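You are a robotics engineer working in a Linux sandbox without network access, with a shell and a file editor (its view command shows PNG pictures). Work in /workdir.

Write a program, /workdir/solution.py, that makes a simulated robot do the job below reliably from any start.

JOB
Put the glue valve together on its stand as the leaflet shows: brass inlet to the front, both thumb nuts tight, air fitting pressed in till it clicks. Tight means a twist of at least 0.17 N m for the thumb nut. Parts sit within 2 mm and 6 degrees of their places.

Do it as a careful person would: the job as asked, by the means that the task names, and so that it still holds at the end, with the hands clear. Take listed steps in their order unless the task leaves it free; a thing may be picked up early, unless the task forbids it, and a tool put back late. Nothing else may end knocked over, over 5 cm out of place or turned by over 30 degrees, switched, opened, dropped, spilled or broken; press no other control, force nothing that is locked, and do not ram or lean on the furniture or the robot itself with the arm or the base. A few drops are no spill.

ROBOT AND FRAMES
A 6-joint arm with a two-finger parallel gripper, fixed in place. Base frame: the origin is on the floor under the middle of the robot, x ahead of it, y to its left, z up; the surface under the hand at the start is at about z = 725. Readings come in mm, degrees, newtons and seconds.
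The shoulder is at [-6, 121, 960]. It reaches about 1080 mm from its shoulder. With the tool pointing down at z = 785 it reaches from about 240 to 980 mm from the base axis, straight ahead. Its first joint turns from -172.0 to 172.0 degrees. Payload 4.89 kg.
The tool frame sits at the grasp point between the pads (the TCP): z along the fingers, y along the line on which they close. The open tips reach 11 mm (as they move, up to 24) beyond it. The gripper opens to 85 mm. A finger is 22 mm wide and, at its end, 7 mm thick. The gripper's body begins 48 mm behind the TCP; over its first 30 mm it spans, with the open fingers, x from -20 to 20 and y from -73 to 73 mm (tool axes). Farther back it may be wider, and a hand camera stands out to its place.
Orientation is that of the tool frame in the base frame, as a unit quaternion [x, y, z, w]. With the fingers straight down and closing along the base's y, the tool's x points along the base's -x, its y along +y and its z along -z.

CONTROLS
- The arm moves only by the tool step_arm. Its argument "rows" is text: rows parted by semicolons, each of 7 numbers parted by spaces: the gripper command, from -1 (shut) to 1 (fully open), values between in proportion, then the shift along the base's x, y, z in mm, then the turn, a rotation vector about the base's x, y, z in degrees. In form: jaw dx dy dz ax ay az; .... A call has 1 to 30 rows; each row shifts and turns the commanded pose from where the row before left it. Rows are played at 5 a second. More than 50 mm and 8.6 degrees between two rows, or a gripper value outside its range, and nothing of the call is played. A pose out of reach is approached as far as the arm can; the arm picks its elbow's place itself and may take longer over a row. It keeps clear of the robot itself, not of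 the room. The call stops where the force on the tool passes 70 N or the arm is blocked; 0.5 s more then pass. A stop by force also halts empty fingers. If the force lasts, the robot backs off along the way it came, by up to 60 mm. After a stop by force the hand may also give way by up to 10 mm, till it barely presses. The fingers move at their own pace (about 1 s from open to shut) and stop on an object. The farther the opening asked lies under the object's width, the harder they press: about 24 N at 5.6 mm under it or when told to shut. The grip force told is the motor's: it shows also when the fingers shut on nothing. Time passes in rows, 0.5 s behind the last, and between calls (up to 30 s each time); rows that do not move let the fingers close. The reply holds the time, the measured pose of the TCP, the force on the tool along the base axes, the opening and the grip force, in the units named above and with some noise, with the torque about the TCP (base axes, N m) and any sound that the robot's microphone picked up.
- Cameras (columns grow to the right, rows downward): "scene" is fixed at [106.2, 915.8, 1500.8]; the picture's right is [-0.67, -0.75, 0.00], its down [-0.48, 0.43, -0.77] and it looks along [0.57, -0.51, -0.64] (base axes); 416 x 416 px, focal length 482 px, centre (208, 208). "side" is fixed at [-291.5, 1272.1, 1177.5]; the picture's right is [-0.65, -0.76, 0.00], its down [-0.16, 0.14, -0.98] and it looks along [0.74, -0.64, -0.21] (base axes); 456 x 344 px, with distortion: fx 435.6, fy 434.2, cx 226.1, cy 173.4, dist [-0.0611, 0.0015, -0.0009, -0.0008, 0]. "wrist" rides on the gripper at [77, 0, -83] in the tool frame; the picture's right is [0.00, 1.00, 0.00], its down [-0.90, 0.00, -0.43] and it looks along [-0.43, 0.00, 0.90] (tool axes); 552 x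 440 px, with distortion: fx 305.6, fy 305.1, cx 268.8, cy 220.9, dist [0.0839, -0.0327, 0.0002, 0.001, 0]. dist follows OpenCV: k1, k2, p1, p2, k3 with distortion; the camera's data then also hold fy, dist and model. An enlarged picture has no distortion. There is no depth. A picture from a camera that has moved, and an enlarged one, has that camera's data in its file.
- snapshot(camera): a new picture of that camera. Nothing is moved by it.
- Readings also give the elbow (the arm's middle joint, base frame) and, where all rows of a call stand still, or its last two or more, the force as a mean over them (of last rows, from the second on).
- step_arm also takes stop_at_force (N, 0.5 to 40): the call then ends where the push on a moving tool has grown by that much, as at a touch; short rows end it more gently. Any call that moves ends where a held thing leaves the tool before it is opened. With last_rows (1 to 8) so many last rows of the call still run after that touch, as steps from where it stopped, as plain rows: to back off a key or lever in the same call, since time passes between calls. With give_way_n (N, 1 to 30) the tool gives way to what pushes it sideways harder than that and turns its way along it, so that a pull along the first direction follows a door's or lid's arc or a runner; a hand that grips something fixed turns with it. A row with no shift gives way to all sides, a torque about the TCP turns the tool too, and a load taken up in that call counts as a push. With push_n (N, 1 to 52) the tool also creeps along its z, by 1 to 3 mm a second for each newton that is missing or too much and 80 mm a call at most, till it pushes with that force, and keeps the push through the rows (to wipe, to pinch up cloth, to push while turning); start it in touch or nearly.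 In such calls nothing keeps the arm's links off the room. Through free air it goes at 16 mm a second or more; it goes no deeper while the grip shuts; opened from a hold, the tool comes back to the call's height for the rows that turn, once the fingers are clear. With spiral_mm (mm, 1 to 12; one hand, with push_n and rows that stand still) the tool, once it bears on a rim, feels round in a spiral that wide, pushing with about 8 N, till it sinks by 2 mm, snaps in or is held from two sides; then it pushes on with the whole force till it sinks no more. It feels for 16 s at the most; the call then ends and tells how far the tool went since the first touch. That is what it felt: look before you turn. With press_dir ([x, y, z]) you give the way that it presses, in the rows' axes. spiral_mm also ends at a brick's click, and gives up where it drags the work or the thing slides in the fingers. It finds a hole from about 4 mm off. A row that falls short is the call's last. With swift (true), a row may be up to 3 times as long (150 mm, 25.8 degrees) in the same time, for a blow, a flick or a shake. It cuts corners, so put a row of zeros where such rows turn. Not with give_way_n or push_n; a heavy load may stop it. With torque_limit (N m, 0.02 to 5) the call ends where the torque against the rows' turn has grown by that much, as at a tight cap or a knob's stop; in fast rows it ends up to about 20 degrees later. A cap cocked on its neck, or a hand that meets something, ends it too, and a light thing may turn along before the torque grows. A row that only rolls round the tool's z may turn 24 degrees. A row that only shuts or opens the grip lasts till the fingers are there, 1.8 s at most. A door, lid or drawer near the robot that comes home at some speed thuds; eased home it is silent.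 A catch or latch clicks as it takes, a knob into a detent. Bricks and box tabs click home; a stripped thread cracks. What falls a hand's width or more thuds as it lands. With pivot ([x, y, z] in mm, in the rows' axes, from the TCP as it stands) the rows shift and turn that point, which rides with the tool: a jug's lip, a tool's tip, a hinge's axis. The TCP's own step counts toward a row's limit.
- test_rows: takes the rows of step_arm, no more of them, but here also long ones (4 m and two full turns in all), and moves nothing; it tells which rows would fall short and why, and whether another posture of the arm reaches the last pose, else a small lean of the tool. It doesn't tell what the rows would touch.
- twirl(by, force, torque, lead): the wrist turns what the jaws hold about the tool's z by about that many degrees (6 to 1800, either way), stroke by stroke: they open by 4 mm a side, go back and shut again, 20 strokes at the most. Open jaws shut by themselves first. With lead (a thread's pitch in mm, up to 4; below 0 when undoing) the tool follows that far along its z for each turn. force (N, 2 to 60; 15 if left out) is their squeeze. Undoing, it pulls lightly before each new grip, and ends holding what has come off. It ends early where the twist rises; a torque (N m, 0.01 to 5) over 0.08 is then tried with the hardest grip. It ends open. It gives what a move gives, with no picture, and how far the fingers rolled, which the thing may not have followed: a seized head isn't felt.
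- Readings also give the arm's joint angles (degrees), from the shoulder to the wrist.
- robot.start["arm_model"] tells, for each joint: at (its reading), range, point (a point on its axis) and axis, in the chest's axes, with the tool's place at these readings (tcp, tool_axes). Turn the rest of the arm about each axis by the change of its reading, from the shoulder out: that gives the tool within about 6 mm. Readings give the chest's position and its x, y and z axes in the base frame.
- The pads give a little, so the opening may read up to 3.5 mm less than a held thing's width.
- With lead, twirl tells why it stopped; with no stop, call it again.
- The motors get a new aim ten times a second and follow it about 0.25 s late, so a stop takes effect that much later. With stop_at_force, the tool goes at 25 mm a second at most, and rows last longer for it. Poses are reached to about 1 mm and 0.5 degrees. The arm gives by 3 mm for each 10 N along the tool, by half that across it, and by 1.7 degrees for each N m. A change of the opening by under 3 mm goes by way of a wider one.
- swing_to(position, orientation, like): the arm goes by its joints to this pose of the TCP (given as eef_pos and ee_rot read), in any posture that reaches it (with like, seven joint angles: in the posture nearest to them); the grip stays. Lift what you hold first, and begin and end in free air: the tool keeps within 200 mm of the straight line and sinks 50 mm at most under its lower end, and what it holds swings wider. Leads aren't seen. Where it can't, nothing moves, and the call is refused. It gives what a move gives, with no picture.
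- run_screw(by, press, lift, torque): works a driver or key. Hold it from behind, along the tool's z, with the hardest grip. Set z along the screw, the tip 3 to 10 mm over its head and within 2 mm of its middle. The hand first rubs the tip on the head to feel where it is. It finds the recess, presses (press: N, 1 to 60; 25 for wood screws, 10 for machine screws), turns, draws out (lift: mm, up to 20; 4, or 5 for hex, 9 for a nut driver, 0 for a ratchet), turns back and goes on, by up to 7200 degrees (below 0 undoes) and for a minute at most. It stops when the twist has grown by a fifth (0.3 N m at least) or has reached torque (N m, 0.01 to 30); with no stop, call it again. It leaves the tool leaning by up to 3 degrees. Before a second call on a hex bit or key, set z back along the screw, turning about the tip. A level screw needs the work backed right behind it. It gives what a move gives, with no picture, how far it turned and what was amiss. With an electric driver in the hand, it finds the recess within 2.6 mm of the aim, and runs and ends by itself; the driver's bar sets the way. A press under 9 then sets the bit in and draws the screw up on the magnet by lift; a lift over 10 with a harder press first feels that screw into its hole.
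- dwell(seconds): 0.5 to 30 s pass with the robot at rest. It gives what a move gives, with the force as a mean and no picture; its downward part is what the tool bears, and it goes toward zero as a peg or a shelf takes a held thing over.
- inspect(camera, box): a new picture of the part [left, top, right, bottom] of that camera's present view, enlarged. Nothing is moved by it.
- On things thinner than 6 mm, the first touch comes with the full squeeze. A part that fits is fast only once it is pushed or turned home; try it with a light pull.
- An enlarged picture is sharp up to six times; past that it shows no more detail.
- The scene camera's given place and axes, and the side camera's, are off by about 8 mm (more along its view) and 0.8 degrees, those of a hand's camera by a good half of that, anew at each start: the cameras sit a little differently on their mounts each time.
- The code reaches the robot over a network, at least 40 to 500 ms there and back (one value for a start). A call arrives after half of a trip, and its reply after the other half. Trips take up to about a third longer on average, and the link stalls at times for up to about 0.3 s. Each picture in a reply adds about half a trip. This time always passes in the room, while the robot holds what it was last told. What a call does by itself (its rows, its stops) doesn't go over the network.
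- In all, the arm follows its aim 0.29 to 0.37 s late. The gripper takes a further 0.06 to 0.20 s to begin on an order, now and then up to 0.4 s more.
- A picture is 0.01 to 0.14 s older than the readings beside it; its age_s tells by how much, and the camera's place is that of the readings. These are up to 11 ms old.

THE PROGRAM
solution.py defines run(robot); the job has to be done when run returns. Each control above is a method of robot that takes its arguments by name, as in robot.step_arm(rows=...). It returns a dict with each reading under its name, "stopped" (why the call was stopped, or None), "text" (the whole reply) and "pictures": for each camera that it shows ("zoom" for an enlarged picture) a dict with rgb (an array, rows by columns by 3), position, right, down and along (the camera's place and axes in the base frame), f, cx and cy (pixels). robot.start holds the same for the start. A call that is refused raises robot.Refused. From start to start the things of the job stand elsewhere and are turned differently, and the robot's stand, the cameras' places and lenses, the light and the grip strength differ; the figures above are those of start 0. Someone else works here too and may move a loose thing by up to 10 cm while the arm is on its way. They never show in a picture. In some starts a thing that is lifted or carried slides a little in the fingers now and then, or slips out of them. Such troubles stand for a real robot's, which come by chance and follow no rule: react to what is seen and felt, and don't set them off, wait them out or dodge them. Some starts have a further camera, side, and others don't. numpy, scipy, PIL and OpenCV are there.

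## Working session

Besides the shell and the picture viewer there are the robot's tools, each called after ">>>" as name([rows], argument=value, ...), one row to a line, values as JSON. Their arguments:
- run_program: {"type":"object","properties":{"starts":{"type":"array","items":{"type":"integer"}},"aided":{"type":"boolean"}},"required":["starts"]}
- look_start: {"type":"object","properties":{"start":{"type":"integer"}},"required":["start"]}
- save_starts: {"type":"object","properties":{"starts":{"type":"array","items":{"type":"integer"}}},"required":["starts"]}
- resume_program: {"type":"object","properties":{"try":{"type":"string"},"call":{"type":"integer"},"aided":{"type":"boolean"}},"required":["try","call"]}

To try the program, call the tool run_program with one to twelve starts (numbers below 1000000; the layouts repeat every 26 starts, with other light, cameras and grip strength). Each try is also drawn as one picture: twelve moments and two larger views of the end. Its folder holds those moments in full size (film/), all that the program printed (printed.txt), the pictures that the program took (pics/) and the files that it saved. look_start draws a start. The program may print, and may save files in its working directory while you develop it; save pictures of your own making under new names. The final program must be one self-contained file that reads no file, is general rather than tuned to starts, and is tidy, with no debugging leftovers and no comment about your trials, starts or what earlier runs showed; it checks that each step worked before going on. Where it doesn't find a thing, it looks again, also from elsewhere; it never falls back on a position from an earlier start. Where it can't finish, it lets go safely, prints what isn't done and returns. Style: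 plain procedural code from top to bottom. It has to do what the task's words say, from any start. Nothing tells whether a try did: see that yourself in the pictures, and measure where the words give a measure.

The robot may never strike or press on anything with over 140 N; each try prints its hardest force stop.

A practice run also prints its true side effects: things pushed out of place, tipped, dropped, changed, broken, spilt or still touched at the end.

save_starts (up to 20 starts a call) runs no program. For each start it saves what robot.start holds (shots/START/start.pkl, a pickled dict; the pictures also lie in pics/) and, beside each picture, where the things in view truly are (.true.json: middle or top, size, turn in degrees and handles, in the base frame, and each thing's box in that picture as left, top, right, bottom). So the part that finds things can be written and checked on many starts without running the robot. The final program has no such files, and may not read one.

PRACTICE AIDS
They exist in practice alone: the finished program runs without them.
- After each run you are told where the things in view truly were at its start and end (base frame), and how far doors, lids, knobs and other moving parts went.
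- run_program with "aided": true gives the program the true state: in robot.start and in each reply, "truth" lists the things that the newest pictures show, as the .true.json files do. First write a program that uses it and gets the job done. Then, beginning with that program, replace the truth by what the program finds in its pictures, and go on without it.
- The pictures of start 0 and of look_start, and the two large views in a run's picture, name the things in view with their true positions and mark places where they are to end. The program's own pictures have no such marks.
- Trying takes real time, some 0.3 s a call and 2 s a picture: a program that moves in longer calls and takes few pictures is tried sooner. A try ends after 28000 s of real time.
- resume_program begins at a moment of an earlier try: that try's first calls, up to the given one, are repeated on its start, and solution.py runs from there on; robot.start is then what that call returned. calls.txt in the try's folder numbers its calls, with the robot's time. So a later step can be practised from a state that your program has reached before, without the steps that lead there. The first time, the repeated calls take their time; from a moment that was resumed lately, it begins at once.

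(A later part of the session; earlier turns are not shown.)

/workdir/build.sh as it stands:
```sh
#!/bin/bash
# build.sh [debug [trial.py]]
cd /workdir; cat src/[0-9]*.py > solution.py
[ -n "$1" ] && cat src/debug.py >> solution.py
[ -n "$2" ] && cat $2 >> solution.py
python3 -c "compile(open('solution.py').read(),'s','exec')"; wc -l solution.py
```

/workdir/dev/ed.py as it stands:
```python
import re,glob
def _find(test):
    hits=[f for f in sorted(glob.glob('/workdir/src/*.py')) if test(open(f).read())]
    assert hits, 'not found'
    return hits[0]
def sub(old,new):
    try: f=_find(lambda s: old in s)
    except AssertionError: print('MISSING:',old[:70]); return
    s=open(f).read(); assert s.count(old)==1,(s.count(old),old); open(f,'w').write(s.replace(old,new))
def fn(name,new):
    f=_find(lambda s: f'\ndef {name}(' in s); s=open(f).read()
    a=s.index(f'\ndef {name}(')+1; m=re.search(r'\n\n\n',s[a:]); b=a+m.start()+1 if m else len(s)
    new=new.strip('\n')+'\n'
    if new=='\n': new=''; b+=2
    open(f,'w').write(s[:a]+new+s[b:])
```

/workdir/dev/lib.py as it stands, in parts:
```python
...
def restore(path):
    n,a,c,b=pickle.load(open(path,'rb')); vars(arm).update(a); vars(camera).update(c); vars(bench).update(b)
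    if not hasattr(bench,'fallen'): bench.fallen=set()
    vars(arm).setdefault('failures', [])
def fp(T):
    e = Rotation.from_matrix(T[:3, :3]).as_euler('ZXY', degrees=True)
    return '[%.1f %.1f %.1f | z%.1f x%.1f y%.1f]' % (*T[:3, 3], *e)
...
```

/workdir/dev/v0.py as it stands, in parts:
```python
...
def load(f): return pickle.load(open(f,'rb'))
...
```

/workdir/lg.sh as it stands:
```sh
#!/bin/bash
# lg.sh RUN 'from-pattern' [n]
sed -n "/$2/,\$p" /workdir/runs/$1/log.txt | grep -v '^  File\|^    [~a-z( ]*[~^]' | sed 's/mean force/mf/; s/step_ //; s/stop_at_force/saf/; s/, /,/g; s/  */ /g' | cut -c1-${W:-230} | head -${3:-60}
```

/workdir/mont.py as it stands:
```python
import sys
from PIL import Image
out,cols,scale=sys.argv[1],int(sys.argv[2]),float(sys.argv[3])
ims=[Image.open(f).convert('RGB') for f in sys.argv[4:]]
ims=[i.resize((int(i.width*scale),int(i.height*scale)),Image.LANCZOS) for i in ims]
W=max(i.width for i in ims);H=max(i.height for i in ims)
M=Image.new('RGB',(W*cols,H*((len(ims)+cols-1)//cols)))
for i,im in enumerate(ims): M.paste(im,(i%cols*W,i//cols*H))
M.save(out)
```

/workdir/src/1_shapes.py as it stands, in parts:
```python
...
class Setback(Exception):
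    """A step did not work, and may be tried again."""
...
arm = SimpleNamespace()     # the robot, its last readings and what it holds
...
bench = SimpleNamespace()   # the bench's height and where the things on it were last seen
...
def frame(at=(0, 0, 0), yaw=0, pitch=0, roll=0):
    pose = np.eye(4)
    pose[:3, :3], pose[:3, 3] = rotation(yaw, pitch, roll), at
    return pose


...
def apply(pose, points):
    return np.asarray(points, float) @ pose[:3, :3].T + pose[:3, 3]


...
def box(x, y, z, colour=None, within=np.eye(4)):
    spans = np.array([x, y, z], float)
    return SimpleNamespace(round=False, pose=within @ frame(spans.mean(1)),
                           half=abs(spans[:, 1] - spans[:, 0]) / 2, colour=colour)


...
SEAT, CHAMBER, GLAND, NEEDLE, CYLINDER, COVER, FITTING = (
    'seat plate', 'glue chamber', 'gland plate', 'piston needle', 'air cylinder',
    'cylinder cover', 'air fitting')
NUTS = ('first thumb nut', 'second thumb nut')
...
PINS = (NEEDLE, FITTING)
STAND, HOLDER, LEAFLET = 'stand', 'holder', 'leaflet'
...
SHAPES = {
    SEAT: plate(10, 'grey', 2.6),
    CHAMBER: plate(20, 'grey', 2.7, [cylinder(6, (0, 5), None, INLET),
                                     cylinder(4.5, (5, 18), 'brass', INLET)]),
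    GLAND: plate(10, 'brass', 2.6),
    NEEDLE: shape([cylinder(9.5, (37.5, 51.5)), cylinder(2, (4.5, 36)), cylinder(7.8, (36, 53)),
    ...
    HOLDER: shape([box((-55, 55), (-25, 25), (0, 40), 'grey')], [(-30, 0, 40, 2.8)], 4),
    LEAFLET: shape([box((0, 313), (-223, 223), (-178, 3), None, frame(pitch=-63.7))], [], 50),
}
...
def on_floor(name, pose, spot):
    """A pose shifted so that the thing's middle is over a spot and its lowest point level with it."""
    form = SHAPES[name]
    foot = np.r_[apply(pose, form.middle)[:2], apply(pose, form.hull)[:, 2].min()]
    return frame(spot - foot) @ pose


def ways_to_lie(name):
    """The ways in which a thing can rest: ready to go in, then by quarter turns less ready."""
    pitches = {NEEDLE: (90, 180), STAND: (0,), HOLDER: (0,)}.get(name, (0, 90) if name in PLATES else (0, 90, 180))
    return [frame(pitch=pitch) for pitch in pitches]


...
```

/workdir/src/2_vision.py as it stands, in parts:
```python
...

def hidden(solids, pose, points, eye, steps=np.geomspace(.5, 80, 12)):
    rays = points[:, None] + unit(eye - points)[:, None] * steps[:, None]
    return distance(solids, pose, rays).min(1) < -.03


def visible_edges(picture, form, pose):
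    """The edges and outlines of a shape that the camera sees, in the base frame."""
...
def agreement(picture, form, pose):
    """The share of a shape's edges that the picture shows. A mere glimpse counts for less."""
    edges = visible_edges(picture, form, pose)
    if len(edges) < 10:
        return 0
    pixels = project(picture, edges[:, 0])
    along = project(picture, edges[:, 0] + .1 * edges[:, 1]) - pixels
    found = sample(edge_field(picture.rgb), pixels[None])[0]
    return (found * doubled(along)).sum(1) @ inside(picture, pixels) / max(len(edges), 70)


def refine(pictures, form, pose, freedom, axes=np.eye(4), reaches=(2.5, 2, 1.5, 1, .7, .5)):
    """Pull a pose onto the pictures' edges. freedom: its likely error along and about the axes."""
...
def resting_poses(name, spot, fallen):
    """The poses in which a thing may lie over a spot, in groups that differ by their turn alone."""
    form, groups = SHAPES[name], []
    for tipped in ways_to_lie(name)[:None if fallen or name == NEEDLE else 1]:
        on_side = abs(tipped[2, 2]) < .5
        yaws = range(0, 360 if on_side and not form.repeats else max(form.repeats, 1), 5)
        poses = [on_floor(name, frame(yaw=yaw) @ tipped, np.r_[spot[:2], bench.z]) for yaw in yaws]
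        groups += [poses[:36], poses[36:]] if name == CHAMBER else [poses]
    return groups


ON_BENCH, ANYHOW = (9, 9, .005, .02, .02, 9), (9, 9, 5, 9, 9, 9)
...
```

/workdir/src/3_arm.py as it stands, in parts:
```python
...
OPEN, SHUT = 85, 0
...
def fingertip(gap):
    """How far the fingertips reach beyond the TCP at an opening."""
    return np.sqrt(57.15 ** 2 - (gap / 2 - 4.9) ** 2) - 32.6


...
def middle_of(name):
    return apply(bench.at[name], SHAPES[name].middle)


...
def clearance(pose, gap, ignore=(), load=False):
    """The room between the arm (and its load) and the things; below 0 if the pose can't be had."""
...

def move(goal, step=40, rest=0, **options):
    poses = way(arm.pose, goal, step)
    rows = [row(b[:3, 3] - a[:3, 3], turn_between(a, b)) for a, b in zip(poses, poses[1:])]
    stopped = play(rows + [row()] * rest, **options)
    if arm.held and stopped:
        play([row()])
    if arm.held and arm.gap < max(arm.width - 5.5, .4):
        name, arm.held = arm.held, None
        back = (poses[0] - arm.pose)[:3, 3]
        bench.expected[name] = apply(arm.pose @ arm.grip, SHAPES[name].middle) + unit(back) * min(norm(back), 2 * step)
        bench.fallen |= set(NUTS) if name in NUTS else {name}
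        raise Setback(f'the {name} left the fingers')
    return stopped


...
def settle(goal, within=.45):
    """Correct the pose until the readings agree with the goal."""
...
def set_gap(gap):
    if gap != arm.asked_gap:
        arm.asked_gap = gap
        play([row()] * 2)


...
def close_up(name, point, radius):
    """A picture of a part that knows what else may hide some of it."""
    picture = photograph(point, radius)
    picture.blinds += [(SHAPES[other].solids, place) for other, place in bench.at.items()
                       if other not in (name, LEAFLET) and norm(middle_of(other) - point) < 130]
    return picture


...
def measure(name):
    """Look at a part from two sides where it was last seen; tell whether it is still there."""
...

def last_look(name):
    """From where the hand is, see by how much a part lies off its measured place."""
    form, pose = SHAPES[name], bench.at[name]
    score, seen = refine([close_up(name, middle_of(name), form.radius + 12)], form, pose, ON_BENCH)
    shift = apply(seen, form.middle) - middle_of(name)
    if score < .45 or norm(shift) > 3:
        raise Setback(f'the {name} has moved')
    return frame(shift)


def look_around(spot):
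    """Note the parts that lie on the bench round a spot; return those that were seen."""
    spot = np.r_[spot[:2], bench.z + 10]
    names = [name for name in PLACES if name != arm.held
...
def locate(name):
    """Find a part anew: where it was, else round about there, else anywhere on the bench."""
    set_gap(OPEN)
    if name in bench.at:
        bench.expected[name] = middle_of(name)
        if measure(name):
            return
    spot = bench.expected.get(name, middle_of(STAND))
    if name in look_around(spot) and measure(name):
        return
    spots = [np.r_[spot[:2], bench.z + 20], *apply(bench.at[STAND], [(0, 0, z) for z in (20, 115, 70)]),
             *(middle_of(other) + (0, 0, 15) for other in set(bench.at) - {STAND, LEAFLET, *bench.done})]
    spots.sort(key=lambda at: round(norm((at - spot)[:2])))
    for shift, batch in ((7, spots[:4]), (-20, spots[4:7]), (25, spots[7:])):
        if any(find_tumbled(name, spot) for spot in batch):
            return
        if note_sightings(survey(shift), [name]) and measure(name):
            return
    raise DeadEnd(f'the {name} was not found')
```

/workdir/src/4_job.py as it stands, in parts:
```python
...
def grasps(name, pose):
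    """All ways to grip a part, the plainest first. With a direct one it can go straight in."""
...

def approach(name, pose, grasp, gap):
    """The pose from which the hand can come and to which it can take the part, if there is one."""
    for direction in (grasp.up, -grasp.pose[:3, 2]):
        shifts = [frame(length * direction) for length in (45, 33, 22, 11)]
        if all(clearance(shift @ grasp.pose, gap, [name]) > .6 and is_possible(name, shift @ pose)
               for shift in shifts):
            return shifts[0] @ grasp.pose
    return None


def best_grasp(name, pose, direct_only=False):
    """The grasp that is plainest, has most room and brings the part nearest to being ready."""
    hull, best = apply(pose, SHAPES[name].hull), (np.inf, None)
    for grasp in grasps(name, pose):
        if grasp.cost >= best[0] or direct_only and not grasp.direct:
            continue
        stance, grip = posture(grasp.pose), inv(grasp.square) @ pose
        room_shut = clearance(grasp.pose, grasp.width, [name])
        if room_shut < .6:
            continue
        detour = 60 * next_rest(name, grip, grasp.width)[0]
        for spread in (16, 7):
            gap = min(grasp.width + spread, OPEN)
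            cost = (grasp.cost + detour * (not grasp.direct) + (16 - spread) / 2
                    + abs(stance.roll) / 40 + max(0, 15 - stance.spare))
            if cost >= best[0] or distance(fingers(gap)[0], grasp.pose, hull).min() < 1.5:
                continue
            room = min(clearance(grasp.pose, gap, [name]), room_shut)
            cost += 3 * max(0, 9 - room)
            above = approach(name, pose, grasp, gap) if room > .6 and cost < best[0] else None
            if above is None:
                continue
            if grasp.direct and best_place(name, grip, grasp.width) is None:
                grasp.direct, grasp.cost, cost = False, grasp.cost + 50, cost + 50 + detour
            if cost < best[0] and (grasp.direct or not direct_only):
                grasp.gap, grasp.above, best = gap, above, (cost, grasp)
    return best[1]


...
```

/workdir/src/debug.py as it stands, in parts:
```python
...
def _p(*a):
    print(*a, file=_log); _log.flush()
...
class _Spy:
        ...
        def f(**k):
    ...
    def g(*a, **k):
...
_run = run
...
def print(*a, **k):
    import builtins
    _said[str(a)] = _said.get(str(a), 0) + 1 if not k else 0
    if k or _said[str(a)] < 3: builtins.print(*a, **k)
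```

```bash
cd /workdir; grep -v '^      #' runs/029_start20/log.txt | sed -n 2,24p | cut -c1-150; W=190 ./lg.sh 031_start16 'pick_up' 22;  grep "best_grasp\|!!" runs/031_start16/log.txt | cut -c1-150 | head -16; python3 mont.py pics/a.png 4 1 $(grep -B1 "last_look" runs/029_start20/log.txt | grep -o ' o[0-9]* ' | tr -d ' o' | head -4 | xargs printf 'runs/029_start20/o%03d.jpg\n') $(grep -B1 "last_look" runs/031_start16/log.txt | grep -o ' o[0-9]* ' | tr -d ' o' | head -4 | xargs printf 'runs/031_start16/o%03d.jpg\n')
```

```text
> tighten (first thumb nut) #682 cpu1
    refine o0 #694 first thumb nut 1 (0.84,[719.6 265.7 833.3 | z-0.2 x-0.1 y-0.2]) moved 0.5
  is_in_place (first thumb nut) = True
> advance (air fitting) #694 cpu1
  sightings 1 ['air fitting'] -> ['air fitting']
    refine o1 #700 air fitting 1 (0.68,[733.4 137.9 733.0 | z-172.0 x0.0 y90.0]) moved 0.2
    refine o2 #703 air fitting 2 (0.68,[733.4 138.0 733.0 | z-171.8 x0.0 y90.0]) moved 0.2
  measure (air fitting) = True
> pick_up (air fitting) #703 cpu3
  best_grasp (air fitting) = grasp[714.7 140.9 752.3 | z98.2 x0.0 y-180.0] w36.1 gap43.1 direct=False cost80 spare258
    refine o3 #709 air fitting 1 (0.40,[733.8 138.0 733.0 | z-170.5 x0.0 y90.0]) moved 0.4
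!! last_look: the air fitting has moved #709
> advance (air fitting) #709 cpu9
    refine o4 #713 air fitting 1 (0.69,[733.5 137.7 733.0 | z-171.9 x0.0 y90.0]) moved 0.4
    refine o5 #718 air fitting 2 (0.66,[733.5 137.7 733.0 | z-172.4 x0.0 y90.0]) moved 0.5
  measure (air fitting) = True
> pick_up (air fitting) #718 cpu11
  best_grasp (air fitting) = grasp[714.9 140.8 752.3 | z97.6 x0.0 y180.0] w36.1 gap43.1 direct=False cost120 spare258
    refine o6 #724 air fitting 1 (0.41,[733.7 138.2 733.0 | z-170.9 x0.0 y90.0]) moved 0.5
!! last_look: the air fitting has moved #724
> advance (air fitting) #724 cpu18
    refine o7 #728 air fitting 1 (0.69,[733.5 137.9 733.0 | z-171.9 x0.0 y90.0]) moved 0.2
    refine o8 #733 air fitting 2 (0.65,[733.4 138.0 733.0 | z-171.7 x0.0 y90.0]) moved 0.3
> pick_up (piston needle) #310 cpu20
 best_grasp (piston needle) = grasp[806.4 354.2 749.3 | z-6.1 x0.5 y145.1] w53.0 gap69.0 direct=False cost106 spare198
 #311 2x d[0. 0. 0.] -> [781.9,442.7,800.1] F[0.1,-0.6,0.9] T[0.0,0.0,-0.02] gap69.0 g0.0 mf: [-0.14,0.0,0.05]
 #312 22x d[ 24.6 -88.9 -5.8] -> [806.5,354.0,794.2] F[0.1,0.7,0.3] T[0.0,-0.02,0.02] gap69.0 g0.1 
 #313 1x d[0. 0. 0.] -> [806.5,354.0,794.2] F[-0.3,0.4,0.2] T[-0.02,0.04,0.01] gap69.0 g0.0 mf: [0.22,-0.06,0.02]
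 refine o2 #314 piston needle 1 (0.80,[823.8 327.6 734.0 | z95.5 x-16.1 y89.5]) moved 0.6
 last_look (piston needle) = [-0.5 0.5 0.0 | z-0.0 x0.0 y0.0]
 #315 12x d[ -0.6 0.8 -44.9] {'saf': 5} -> [806.4,355.3,749.0] F[0.5,0.3,-0.3] T[0.04,0.01,0.02] gap69.0 g0.1 
 #316 2x d[0. 0. 0.] -> [805.8,356.2,752.7] F[-2.5,1.5,5.2] T[0.0,-0.05,0.01] gap18.7 g38.2 mf: [-1.6,0.47,3.85]
!! pick_up: the fingers did not close on the piston needle #316
> advance (piston needle) #316 cpu25
 #317 2x d[0. 0. 0.] -> [805.6,356.2,752.8] F[0.3,0.1,0.3] T[0.02,-0.04,0.01] gap26.8 g0.1 mf: [-0.15,0.0,0.45]
 #318 4x d[ 0. 0. 36.] -> [807.3,356.1,785.2] F[0.0,-0.1,-0.4] T[0.01,0.0,-0.02] gap26.8 g0.1 
 #319 2x d[0. 0. 0.] -> [807.2,356.3,785.3] F[0.9,-0.2,-1.3] T[0.02,0.02,0.0] gap84.6 g0.1 mf: [0.03,0.17,0.1]
 #320 2x d[ 0. 0. 29.5] -> [806.0,357.7,814.7] F[-0.2,0.6,0.8] T[0.0,0.0,0.0] gap84.6 g0.0 
 #321 22x d[-10.1 52.6 20.7] -> [795.7,408.1,836.4] F[1.6,-0.6,-0.1] T[0.02,0.01,0.01] gap84.6 g0.1 
 #322 1x d[0. 0. 0.] -> [795.7,408.0,836.4] F[-0.1,-0.1,0.1] T[0.01,-0.03,0.0] gap84.6 g0.0 mf: [0.06,0.07,0.19]
 refine o3 #323 piston needle 1 (0.85,[824.3 312.3 734.0 | z93.8 x-16.1 y89.5]) moved 0.4
 #324 17x d[ 42.6 -67.3 15.7] -> [840.3,340.5,851.5] F[0.0,-0.5,-0.3] T[-0.02,0.0,-0.01] gap84.6 g0.1 
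 #325 1x d[0. 0. 0.] -> [840.4,340.5,851.5] F[0.5,0.0,-0.7] T[0.03,0.03,0.04] gap84.6 g0.1 mf: [-0.11,-0.05,-0.16]
 refine o4 #326 piston needle 2 (0.75,[824.0 312.4 734.0 | z93.9 x-16.1 y89.5]) moved 0.7
 measure (piston needle) = True
  best_grasp (piston needle) = grasp[806.4 354.2 749.3 | z-6.1 x0.5 y145.1] w53.0 gap69.0 direct=False cost106 spare198
!! pick_up: the fingers did not close on the piston needle #316
  best_grasp (piston needle) = grasp[806.9 339.8 749.3 | z173.0 x-0.5 y-145.1] w53.0 gap69.0 direct=False cost106 spare204
!! pick_up: the fingers did not close on the piston needle #336
  best_grasp (piston needle) = grasp[807.2 325.8 751.8 | z-9.5 x0.5 y145.1] w53.0 gap69.0 direct=False cost113 spare208
!! pick_up: the fingers did not close on the piston needle #351
  best_grasp (piston needle) = grasp[805.6 307.7 749.2 | z179.1 x-0.1 y-145.0] w53.0 gap69.0 direct=False cost84 spare226
!! pick_up: the fingers did not close on the piston needle #390
  best_grasp (piston needle) = grasp[808.8 292.9 751.7 | z178.1 x-0.1 y-145.0] w53.0 gap69.0 direct=False cost113 spare229
!! pick_up: the fingers did not close on the piston needle #408
  best_grasp (piston needle) = None
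!! pick_up: the piston needle cannot be gripped where it lies #432
  best_grasp (piston needle) = None
!! pick_up: the piston needle cannot be gripped where it lies #438
  best_grasp (piston needle) = None
!! pick_up: the piston needle cannot be gripped where it lies #444
```

View /workdir/pics/a.png

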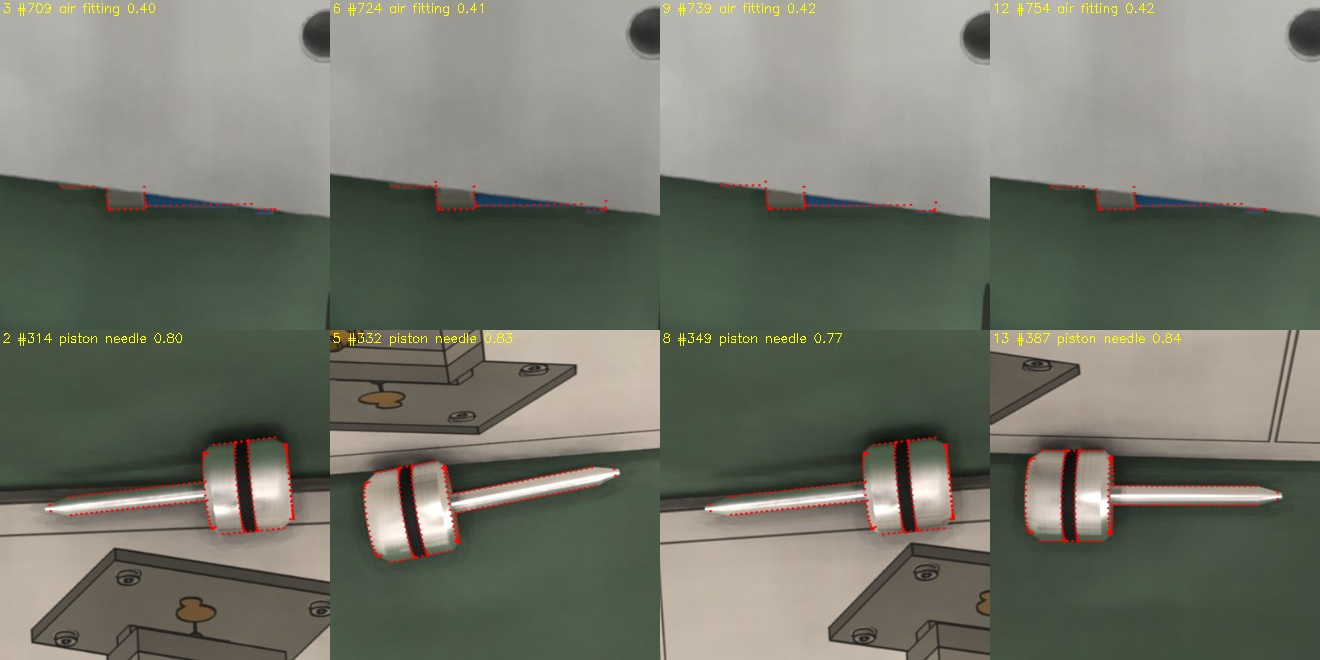

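```bash
cd /workdir && cat > /tmp/e1.py <<'EOF'
exec(open('/workdir/dev/ed.py').read())
sub("box((0, 313), (-223, 223), (-178, 3), None, frame(pitch=-63.7))","box((0, 313), (-223, 223), (-185, -1), None, frame(pitch=-65))")
sub("""        room_shut = clearance(grasp.pose, grasp.width, [name])
""","""        room_shut = clearance(grasp.pose, grasp.width, [name]) if pads_bear(name, grip, grasp.width) else 0
""")
sub("""def approach(name""",'''def pads_bear(name, grip, width):
    """Tell whether the pads cover the part where it has that width."""
    x, y, z = apply(grip, SHAPES[name].hull).T
    between = y[(abs(x) < 9.7) & (z < fingertip(width) - 1)]
    return len(between) > 0 and np.ptp(between) > width - 2.5


def approach(name''')
fn('last_look','''
def last_look(name):
    """From where the hand is, see by how much a part lies off its measured place."""
    form, pose = SHAPES[name], bench.at[name]
    picture = close_up(name, middle_of(name), form.radius + 12)
    if len(visible_edges(picture, form, pose)) < GLIMPSE:
        return frame()
    score, seen = refine([picture], form, pose, ON_BENCH)
    shift = apply(seen, form.middle) - middle_of(name)
    if score < .4 or norm(shift) > 3:
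        raise Setback(f'the {name} has moved')
    return frame(shift)
''')
sub("max(len(edges), 70)","max(len(edges), GLIMPSE)")
sub("def hidden(solids","GLIMPSE = 70  # so few points of a shape's edges tell little\n\n\ndef hidden(solids")
EOF
python3 /tmp/e1.py; cat > /tmp/t1.py <<'EOF'
__name__='x'; exec(open('/workdir/dev/layouts.py').read())
last=lambda r: max(glob.glob(f'/workdir/runs/{r}/state*.pkl'),key=lambda f:int(f.split('state')[1][:-4]))
def show(name):
    t=time.time(); g=best_grasp(name,bench.at[name]); print(name,(middle_of(name)-bench.at[STAND][:3,3]).round(), bench.at[name][:3,2].round(1), g and (fp(g.pose),float(g.width),bool(g.direct),(g.above-g.pose)[:3,3].round(),fp(inv(g.square)@bench.at[name])), round(time.time()-t))
for r,n in (('028_start16',NEEDLE),('031_start16',NEEDLE),('028_start20',FITTING)):
    restore(last(r)); arm.fingers={}; arm.failures=[]; show(n)
for name in (SEAT,CHAMBER,NUTS[0],NEEDLE,FITTING):
    for tip in ways_to_lie(name):
        p=on_floor(name,tip,np.array([700,0,725.])); G=grasps(name,p)
        B=[g for g in G if not pads_bear(name,inv(g.square)@p,g.width)]
        print(name,len(G),len(B),sum(g.direct for g in G),sum(g.direct for g in B),B and (round(B[0].cost),B[0].width))
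EOF
python3 /tmp/t1.py;  ./build.sh debug trials/resume_drop.py
```

```text
piston needle [152.  64.  10.] [-0.1  1.   0. ] ('[816.4 352.9 749.8 | z5.1 x0.3 y180.0]', 53.0, False, array([ 0., -0., 45.]), '[-5.5 -26.5 15.3 | z-90.0 x15.9 y-90.0]') 4
piston needle [156. -12.   9.] [-0.1  1.   0. ] None 5
air fitting [  -4. -105.    8.] [-1.  -0.1  0. ] ('[714.9 140.9 752.3 | z98.3 x0.0 y-180.0]', 36.1, False, array([ 0.,  0., 45.]), '[5.5 -18.0 19.3 | z-90.0 x0.0 y-90.0]') 5
seat plate 3600 0 18 0 []
seat plate 3840 0 0 0 []
glue chamber 3600 0 18 0 []
glue chamber 3840 0 0 0 []
first thumb nut 3816 0 72 0 []
first thumb nut 3180 0 0 0 []
first thumb nut 3816 118 0 0 (74, np.float64(25.0))
piston needle 4530 600 60 1 (26, np.float64(19.0))
piston needle 7632 352 0 0 (83, np.float64(4.0))
air fitting 3816 0 72 0 []
air fitting 3180 458 0 0 (68, np.float64(13.4))
air fitting 3816 0 0 0 []
1641 solution.py
```

>>> resume_program(try="runs/028_start20", call=682, aided=true)

```text
start 20: the program ran to its end; ended at 1862 s after 94 calls; force stops 0; side effects: none; picture: runs/032_start20/film.png
truly, at the start (base frame, mm): seat plate middle [526.0, 450.0, 730.0], turned 49.0 degrees; glue chamber middle [716.0, 613.0, 735.0], turned -74.0 degrees; gland plate middle [723.0, 361.0, 730.0], turned 72.0 degrees; air cylinder middle [717.0, 7.0, 736.0], turned -33.0 degrees; cylinder cover middle [595.0, 244.0, 730.0], turned -84.0 degrees; piston needle middle [513.0, 252.0, 734.0], turned -123.0 degrees; thumb nut middle [699.0, 514.0, 733.0], turned -64.0 degrees; thumb nut middle [678.0, 432.0, 733.0], turned 1.0 degrees; air fitting middle [760.0, 100.0, 774.0], turned 0.0 degrees
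truly, at the end (base frame, mm): seat plate middle [720.0, 241.0, 766.0], turned 90.0 degrees; glue chamber middle [711.0, 239.0, 781.0], turned -89.0 degrees; gland plate middle [720.0, 240.0, 796.0], turned -90.0 degrees; air cylinder middle [720.0, 240.0, 812.0], turned 90.0 degrees; cylinder cover middle [720.0, 240.0, 828.0], turned -90.0 degrees; thumb nut middle [720.0, 266.0, 841.0], turned 83.0 degrees; thumb nut middle [720.0, 214.0, 841.0], turned -50.0 degrees; air fitting middle [720.0, 240.0, 842.0], turned 133.0 degrees; leaflet middle [975.0, 289.0, 858.0], turned -87.0 degrees
Setback: the air fitting left the fingers.
done 9
```

>>> resume_program(try="runs/028_start16", call=290, aided=true)

```text
start 16: the program ran to its end; ended at 1770 s after 493 calls; force stops 0; side effects: none; picture: runs/033_start16/film.png
truly, at the start (base frame, mm): seat plate middle [526.0, 325.0, 730.0], turned -27.0 degrees; glue chamber middle [660.0, 419.0, 735.0], turned -115.0 degrees; gland plate middle [717.0, 593.0, 730.0], turned 123.0 degrees; air cylinder middle [572.0, 142.0, 736.0], turned -114.0 degrees; cylinder cover middle [651.0, 1.0, 730.0], turned -114.0 degrees; piston needle middle [729.0, 51.0, 734.0], turned -63.0 degrees; thumb nut middle [577.0, 622.0, 733.0], turned 7.0 degrees; thumb nut middle [576.0, 460.0, 733.0], turned 47.0 degrees; air fitting middle [710.0, 150.0, 774.0], turned 0.0 degrees
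truly, at the end (base frame, mm): seat plate middle [669.0, 289.0, 766.0], turned 90.0 degrees; glue chamber middle [661.0, 290.0, 781.0], turned 90.0 degrees; gland plate middle [669.0, 290.0, 796.0], turned 90.0 degrees; air cylinder middle [670.0, 290.0, 812.0], turned -90.0 degrees; cylinder cover middle [671.0, 290.0, 828.0], turned 90.0 degrees; piston needle middle [669.0, 290.0, 791.0], turned 170.0 degrees; thumb nut middle [670.0, 316.0, 841.0], turned 129.0 degrees; thumb nut middle [670.0, 264.0, 841.0], turned -26.0 degrees; air fitting middle [671.0, 290.0, 842.0], turned 43.0 degrees; leaflet middle [925.0, 329.0, 858.0], turned -92.0 degrees
Setback: the fingers did not close on the piston needle.
Setback: the air cylinder left the fingers.
Setback: the air cylinder left the fingers.
Setback: the cylinder cover left the fingers.
Setback: the cylinder cover has moved.
Setback: the first thumb nut left the fingers.
Setback: the second thumb nut left the fingers.
Setback: the air fitting left the fingers.
done 9
```

```bash
cd /workdir; cat trials/flip.py | head -30; grep "refine.*glue chamber 1\|in hand\|DROP" runs/028_start16/log.txt | sed -n 1,14p | cut -c1-120; ls runs/028_start16/pics | sed -n 28,50p | tr '\n' ' '; python3 - <<'EOF'
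import json,glob
print(json.load(open('/workdir/shots/16/pics/000_scene.true.json'))['things'][:2])
EOF
```

```text
def _trial(robot):
    _restore(robot, '/workdir/runs/015_start6/state53.pkl'); bench.fallen = set()
    l0 = locate; seen = []
    def l1(name):
        l0(name)
        if name not in seen:
            seen.append(name); bench.at[name] = about_middle(name, bench.at[name], [bench.at[name][:3, 0] * 180])[0]
    globals()['locate'] = l1
    for name in (COVER, GLAND, CHAMBER, SEAT):
        for k in range(2):
            try:
                pick_up(name); lay_down()
            except Setback as e:
                print(e)
                if arm.held: return
        locate(name)
## DROP seat plate 104
  in hand o10 [-1.2 -0.0 23.6 | z-90.0 x0.1 y179.6] was [-1.5 -1.7 24.1 | z-90.0 x-0.2 y179.6] 0.89
    refine o12 #134 glue chamber 1 (0.90,[668.2 415.0 724.8 | z-25.0 x0.0 y-0.0]) moved 0.2
    refine o13 #134 glue chamber 1 (0.93,[667.4 415.6 725.5 | z-25.0 x1.0 y2.8]) moved 1.2
    refine o16 #141 glue chamber 1 (0.87,[668.4 414.9 724.8 | z-25.0 x0.0 y-0.0]) moved 0.2
## DROP glue chamber 77
    refine o17 #158 glue chamber 1 (0.92,[648.7 502.5 724.8 | z79.4 x-0.0 y-0.0]) moved 0.5
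    refine o18 #158 glue chamber 1 (0.92,[648.9 502.4 725.4 | z79.4 x-0.6 y0.2]) moved 0.8
    refine o21 #165 glue chamber 1 (0.91,[648.2 502.8 724.8 | z79.4 x-0.0 y-0.0]) moved 0.4
  in hand o22 [21.5 -0.3 30.8 | z-90.0 x-0.1 y-179.9] was [21.6 -0.3 31.6 | z-90.1 x-0.2 y-180.0] 0.77
    refine o23 #188 glue chamber 1 (0.77,[669.3 289.8 771.5 | z1.3 x0.7 y0.5]) moved 0.9
## DROP gland plate 18
  in hand o41 [-0.2 -0.1 25.1 | z-89.7 x0.2 y179.9] was [0.4 0.2 25.4 | z-89.6 x-0.4 y179.8] 0.87
## DROP piston needle 64
041_zoom.png 045_zoom.json 045_zoom.png 048_zoom.json 048_zoom.png 052_zoom.json 052_zoom.png 056_zoom.json 056_zoom.png 060_zoom.json 060_zoom.png 063_zoom.json 063_zoom.png 067_zoom.json 067_zoom.png 070_zoom.json 070_zoom.png 074_zoom.json 074_zoom.png 078_zoom.json 078_zoom.png 081_zoom.json 081_zoom.png [{'name': 'seat plate', 'centre': [526.0, 325.0, 730.0], 'size': [74.0, 34.0, 10.0], 'yaw': -27.0, 'tilt': 0, 'foot_top_z': [725.0, 735.0], 'box': [214, 255, 240, 283]}, {'name': 'glue chamber', 'centre': [660.0, 419.0, 735.0], 'size': [74.0, 52.0, 20.0], 'yaw': -115.0, 'tilt': 0, 'foot_top_z': [725.0, 745.0], 'box': [135, 245, 171, 269]}]
```

```bash
cd /workdir && python3 mont.py pics/a.png 3 1.2 runs/028_start16/o0{12,14,16,17,19,21}.jpg; python3 - <<'EOF'
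import pickle,glob
f=max(glob.glob('/workdir/runs/033_start16/sight*.pkl'))
T=pickle.load(open(f,'rb'))[-1]
for t in T.values(): print({k:v for k,v in t.items() if k not in('box','size')})
EOF
```

```text
{'name': 'seat plate', 'centre': [669.0, 289.0, 766.0], 'yaw': 90.0, 'tilt': 0, 'foot_top_z': [761.0, 771.0]}
{'name': 'glue chamber', 'centre': [661.0, 290.0, 781.0], 'yaw': 90.0, 'tilt': 180, 'foot_top_z': [771.0, 791.0]}
{'name': 'gland plate', 'centre': [669.0, 290.0, 796.0], 'yaw': 90.0, 'tilt': 180, 'foot_top_z': [791.0, 801.0]}
{'name': 'air cylinder', 'centre': [670.0, 290.0, 812.0], 'yaw': -90.0, 'tilt': 0, 'foot_top_z': [801.0, 823.0]}
{'name': 'cylinder cover', 'centre': [671.0, 290.0, 828.0], 'yaw': 90.0, 'tilt': 0, 'foot_top_z': [823.0, 833.0]}
{'name': 'piston needle', 'centre': [669.0, 290.0, 791.0], 'yaw': 170.0, 'tilt': 0, 'foot_top_z': [765.0, 818.0]}
{'name': 'thumb nut', 'centre': [670.0, 264.0, 841.0], 'yaw': -26.0, 'tilt': 0, 'foot_top_z': [833.0, 849.0]}
{'name': 'air fitting', 'centre': [690.0, 218.0, 743.0], 'yaw': 32.0, 'tilt': 0, 'foot_top_z': [725.0, 761.0]}
{'name': 'leaflet', 'centre': [925.0, 329.0, 858.0], 'yaw': -92.0, 'tilt': 0, 'foot_top_z': [725.0, 990.0]}
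```

View /workdir/pics/a.png

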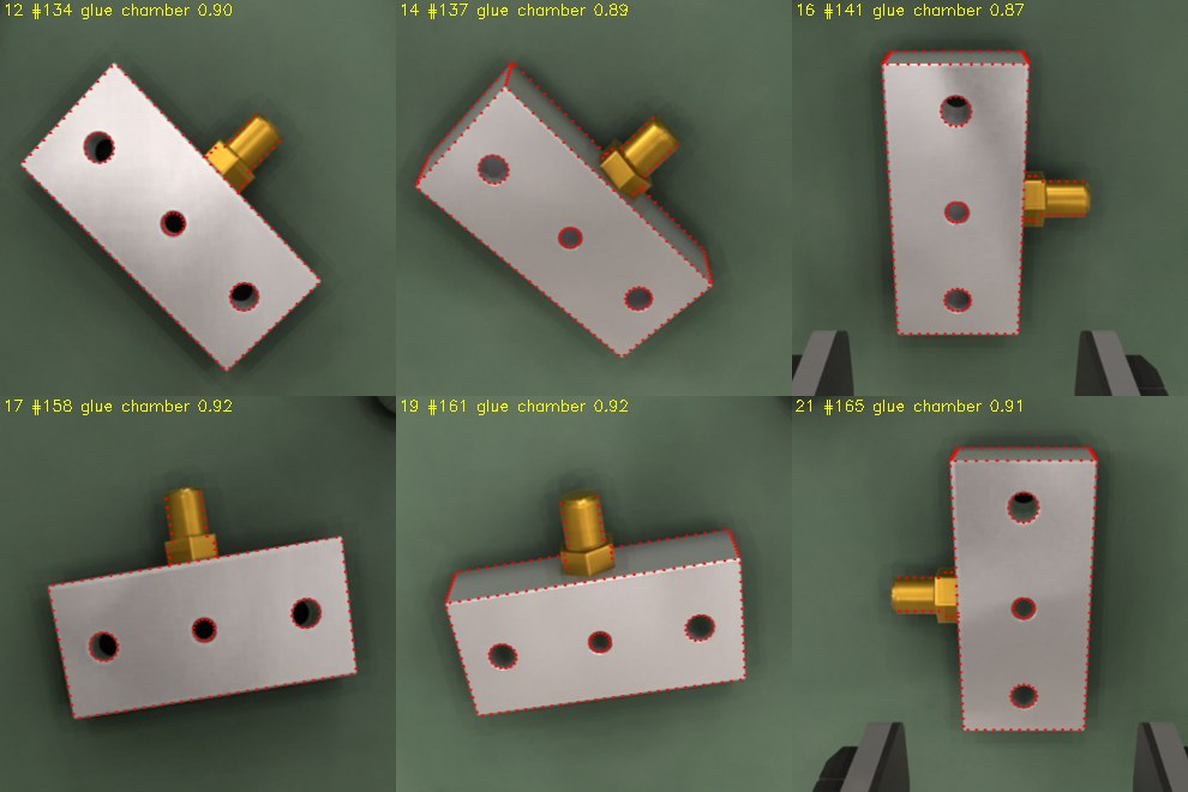

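```bash
cd /workdir && W=250 ./lg.sh 027_start9 'put_nut (second' 120 | grep -v "1x d\[0. 0. 0.\]" | sed 's/ T\[[^]]*\]//' | awk '/in hand/{p=1} /is_in_place/{p=0; print} p' | cut -c1-250
```

```text
 in hand o60 [-0.6 -0.4 24.8 | z30.4 x0.3 y179.7] was [-1.0 -0.1 25.9 | z30.4 x0.2 y180.0] 0.72
 #360 3x d[ 1.5 -0.7 -13.3] -> [670.7,264.4,867.5] F[-0.6,-0.2,-0.4] gap24.9 g23.7 
 #361 2x d[-1.2 -0.5 0.8] -> [670.1,263.9,869.0] F[-0.7,0.6,-1.2] gap24.9 g23.4 
 #362 2x d[-0.6 0. -0.7] -> [669.1,263.4,867.8] F[0.3,-0.1,-1.1] gap24.9 g23.6 
 #363 2x d[0.4 0.5 0.5] -> [669.0,264.2,868.4] F[0.2,-0.7,0.2] gap24.9 g23.6 
 #364 2x d[ 0.5 -0.3 -0.1] -> [669.1,264.1,868.3] F[0.2,0.5,-0.1] gap24.9 g23.6 
 #365 10x d[ 0.4 -0.2 -9. ] {'saf': 4} -> [669.7,263.8,864.1] F[-1.4,0.0,0.3] gap24.5 g23.8 STOP stopped in row 6: force
 #367 18x d[ 0. 0. -1.8] {'pivot': [0.5013277132834446,0.03626273355774856,-24.845353728111604],'torque_limit': 0.15} -> [669.9,264.6,863.5] F[1.1,1.1,2.3] gap24.5 g24.0 
> tighten (second thumb nut) #367 cpu54
 #368 2x d[0. 0. 0.] -> [669.9,264.3,862.1] F[0.1,0.9,-0.4] gap37.8 g0.0 mf: [0.02,0.16,0.59]
 #369 2x d[ 0.1 -0.5 6.6] -> [669.5,264.0,869.1] F[1.0,-0.2,0.7] gap37.8 g0.1 
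 #374 5x d[ 0. 0. 45.] -> [670.6,264.0,910.7] F[-0.2,-0.3,0.1] gap37.8 g0.1 
 #375 2x d[0. 0. 0.] -> [670.6,264.0,910.6] F[0.2,0.1,0.0] gap85.3 g0.0 mf: [-0.01,0.1,0.09]
 #376 20x d[-27. -14.1 87.5] -> [643.5,250.9,997.8] F[-0.1,0.0,0.0] gap85.3 g0.0 
 refine o61 #378 first thumb nut 1 (0.86,[669.9 263.9 832.9 | z-0.3 x0.0 y0.1]) moved 0.5
 is_in_place (second thumb nut) = True
 is_in_place (first thumb nut) = True
 in hand o68 [1.0 -0.1 47.1 | z-0.0 x-0.3 y179.7] was [0.6 -0.6 48.2 | z-0.0 x0.1 y180.0] 0.78
 #412 4x d[ 0.1 1.1 -28.8] -> [668.9,292.9,881.4] F[0.6,-0.6,-0.5] gap15.3 g23.8 
 #413 2x d[ 0.9 -1.8 1.2] -> [670.7,290.2,883.2] F[0.2,0.6,-0.3] gap15.3 g23.4 
 #414 2x d[-0.9 0.9 -0.6] -> [670.2,291.3,883.5] F[0.8,0.3,-0.3] gap15.3 g24.5 
 #415 2x d[-0.4 -0.2 -0.9] -> [669.2,290.6,882.4] F[-0.8,0.2,-0.9] gap15.3 g23.9 
 #416 2x d[0.6 0.5 0.2] -> [670.0,291.1,882.3] F[-0.2,0.5,0.8] gap15.3 g23.6 
 #417 18x d[ -0.2 -0. -17.7] {'saf': 14} -> [670.4,290.9,871.6] F[0.5,-0.5,0.8] gap15.3 g23.9 STOP heard: snap | stopped in row 18: force
 #419 19x d[0. 0. 9.] {'saf': 4} -> [670.4,290.9,871.6] F[-0.4,0.0,-0.3] gap15.3 g23.8 STOP stopped in row 5: force
 #421 2x d[0. 0. 0.] -> [669.2,290.4,871.6] F[0.2,0.2,0.3] gap22.0 g0.1 mf: [0.4,0.35,-0.26]
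 #422 5x d[ 0. 0. 45.] -> [669.9,291.0,916.8] F[0.5,1.0,0.1] gap22.0 g0.0 
 #423 2x d[0. 0. 0.] -> [669.8,291.2,916.7] F[0.5,0.1,0.2] gap84.8 g0.0 mf: [-0.1,0.08,0.04]
 #424 13x d[-26.1 -15.3 82.5] -> [643.4,276.0,998.7] F[0.1,-0.4,0.1] gap84.8 g0.0 
 refine o69 #426 air fitting 1 (0.87,[670.3 290.0 824.8 | z-0.3 x0.3 y-0.8]) moved 1.4
 is_in_place (air fitting) = True
```

```bash
cd /workdir && cat > /tmp/e1.py <<'EOF'
exec(open('/workdir/dev/ed.py').read())
sub("""    if name in look_around(spot) and measure(name):
        return
""","""    if name in look_around(spot) and measure(name):
        return
    note_fall(name)
""")
sub("        bench.fallen |= set(NUTS) if name in NUTS else {name}\n","        note_fall(name)\n")
sub("def move(goal",'''def note_fall(name):
    """From now on a part, and its like, may lie any way up."""
    bench.fallen |= set(NUTS) if name in NUTS else {name}


def move(goal''')
sub("None if fallen or name == NEEDLE else 1","None if fallen or name in PINS else 1")
EOF
python3 /tmp/e1.py; cat > trials/offset.py <<'EOF'

# ---- development only: first attempt of each part is made with a wrong grip estimate, or the part is let fall at its entry
def _trial(robot):
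    seed = int(np.asarray(robot.start['pictures']['wrist']['rgb']).sum()); rng = np.random.default_rng(seed); seen = set()
    b0 = bring_to_entry
    def b1(name):
        seated = b0(name)
        if name in seen: return seated
        seen.add(name)
        if _MODE == 'fall':
            _p('## FALL', name); set_gap(arm.width + 8); set_gap(SHUT); return seated
        a = rng.uniform(0, 360); d = frame(yaw=a)[:3, 0] * rng.uniform(1.5, 3); _p('## OFFSET', name, d.round(1))
        settle(frame(d) @ arm.pose); arm.grip = inv(arm.pose) @ frame(-d) @ arm.pose @ arm.grip
        return frame(d) @ seated
    globals()['bring_to_entry'] = b1
    _run(robot)
EOF
(cat trials/offset.py; echo "_MODE='offset'") > /tmp/tr.py; ./build.sh debug /tmp/tr.py
```

```text
1631 solution.py
```

>>> run_program(starts=[23,24], aided=true)

```text
start 23: the program ran to its end; ended at 1830 s after 717 calls; force stops 0; side effects: none; picture: runs/034_start23/film.png
truly, at the start (base frame, mm): seat plate middle [646.0, 341.0, 730.0], turned 150.0 degrees; glue chamber middle [784.0, 666.0, 735.0], turned 26.0 degrees; gland plate middle [564.0, 673.0, 730.0], turned 131.0 degrees; air cylinder middle [846.0, 322.0, 736.0], turned -93.0 degrees; cylinder cover middle [728.0, 80.0, 730.0], turned 142.0 degrees; piston needle middle [727.0, 159.0, 734.0], turned 115.0 degrees; thumb nut middle [796.0, 584.0, 733.0], turned -21.0 degrees; thumb nut middle [571.0, 496.0, 733.0], turned -36.0 degrees; air fitting middle [810.0, 250.0, 774.0], turned 0.0 degrees
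truly, at the end (base frame, mm): seat plate middle [771.0, 390.0, 766.0], turned -90.0 degrees; glue chamber middle [761.0, 389.0, 781.0], turned -90.0 degrees; gland plate middle [770.0, 390.0, 796.0], turned 91.0 degrees; air cylinder middle [770.0, 389.0, 812.0], turned -90.0 degrees; cylinder cover middle [769.0, 390.0, 828.0], turned 90.0 degrees; piston needle middle [770.0, 389.0, 791.0], turned 170.0 degrees; thumb nut middle [770.0, 364.0, 841.0], turned -88.0 degrees; thumb nut middle [770.0, 416.0, 841.0], turned 153.0 degrees; air fitting middle [769.0, 390.0, 842.0], turned -11.0 degrees; leaflet middle [1000.0, 436.0, 858.0], turned -87.0 degrees
Setback: the seat plate left the fingers.
Setback: the seat plate left the fingers.
Setback: the glue chamber left the fingers.
Setback: the cylinder cover left the fingers.
Setback: the fingers did not close on the cylinder cover.
Setback: the air fitting left the fingers.
Setback: the air fitting has moved.
Setback: the air fitting left the fingers.
Setback: the air fitting did not click.
The valve is put together.

start 24: the program ran to its end; ended at 1594 s after 636 calls; force stops 0; side effects: none; picture: runs/034_start24/film.png
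truly, at the start (base frame, mm): seat plate middle [678.0, 690.0, 730.0], turned -19.0 degrees; glue chamber middle [792.0, 403.0, 735.0], turned -48.0 degrees; gland plate middle [727.0, 182.0, 730.0], turned 41.0 degrees; air cylinder middle [995.0, 19.0, 736.0], turned 176.0 degrees; cylinder cover middle [751.0, 63.0, 730.0], turned -22.0 degrees; piston needle middle [883.0, 60.0, 734.0], turned -31.0 degrees; thumb nut middle [622.0, 507.0, 733.0], turned 7.0 degrees; thumb nut middle [755.0, 520.0, 733.0], turned -140.0 degrees; air fitting middle [860.0, 150.0, 774.0], turned 0.0 degrees
truly, at the end (base frame, mm): seat plate middle [821.0, 290.0, 766.0], turned 90.0 degrees; glue chamber middle [812.0, 290.0, 781.0], turned -90.0 degrees; gland plate middle [819.0, 291.0, 796.0], turned 90.0 degrees; air cylinder middle [820.0, 289.0, 812.0], turned -90.0 degrees; cylinder cover middle [821.0, 289.0, 828.0], turned 90.0 degrees; piston needle middle [820.0, 290.0, 791.0], turned 179.0 degrees; thumb nut middle [820.0, 316.0, 841.0], turned 160.0 degrees; thumb nut middle [820.0, 264.0, 841.0], turned 176.0 degrees; air fitting middle [821.0, 289.0, 842.0], turned 92.0 degrees; leaflet middle [1059.0, 390.0, 858.0], turned -94.0 degrees
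Setback: the seat plate has moved.
Setback: the first thumb nut is not seen in its place.
Setback: the air fitting did not click.
The valve is put together.
```

```bash
cd /workdir && (cat trials/offset.py; echo "_MODE='fall'") > /tmp/tr.py; ./build.sh debug /tmp/tr.py
```

```text
1631 solution.py
```

>>> run_program(starts=[25], aided=true)

```text
start 25: the program ran to its end; ended at 1284 s after 504 calls; force stops 0; side effects: none; picture: runs/035_start25/film.png
truly, at the start (base frame, mm): seat plate middle [552.0, 189.0, 730.0], turned -56.0 degrees; glue chamber middle [741.0, 624.0, 735.0], turned 113.0 degrees; gland plate middle [627.0, 366.0, 730.0], turned 177.0 degrees; air cylinder middle [777.0, 2.0, 736.0], turned -112.0 degrees; cylinder cover middle [952.0, 19.0, 730.0], turned -177.0 degrees; piston needle middle [881.0, 194.0, 734.0], turned 33.0 degrees; thumb nut middle [737.0, 521.0, 733.0], turned -33.0 degrees; thumb nut middle [772.0, 335.0, 733.0], turned 77.0 degrees; air fitting middle [810.0, 100.0, 774.0], turned 0.0 degrees
truly, at the end (base frame, mm): seat plate middle [770.0, 240.0, 766.0], turned 90.0 degrees; glue chamber middle [762.0, 240.0, 781.0], turned -90.0 degrees; gland plate middle [771.0, 240.0, 796.0], turned -90.0 degrees; air cylinder middle [770.0, 241.0, 812.0], turned -90.0 degrees; cylinder cover middle [770.0, 241.0, 828.0], turned -90.0 degrees; piston needle middle [770.0, 240.0, 791.0], turned 161.0 degrees; thumb nut middle [770.0, 214.0, 841.0], turned -89.0 degrees; thumb nut middle [770.0, 266.0, 841.0], turned 16.0 degrees; air fitting middle [770.0, 241.0, 843.0], turned 106.0 degrees; leaflet middle [1020.0, 283.0, 858.0], turned -91.0 degrees
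Setback: the seat plate left the fingers.
Setback: the glue chamber left the fingers.
Setback: the gland plate left the fingers.
Setback: the piston needle left the fingers.
Setback: the air cylinder left the fingers.
Setback: the cylinder cover has moved.
Setback: the cylinder cover left the fingers.
Setback: the cylinder cover left the fingers.
The valve is put together.
```

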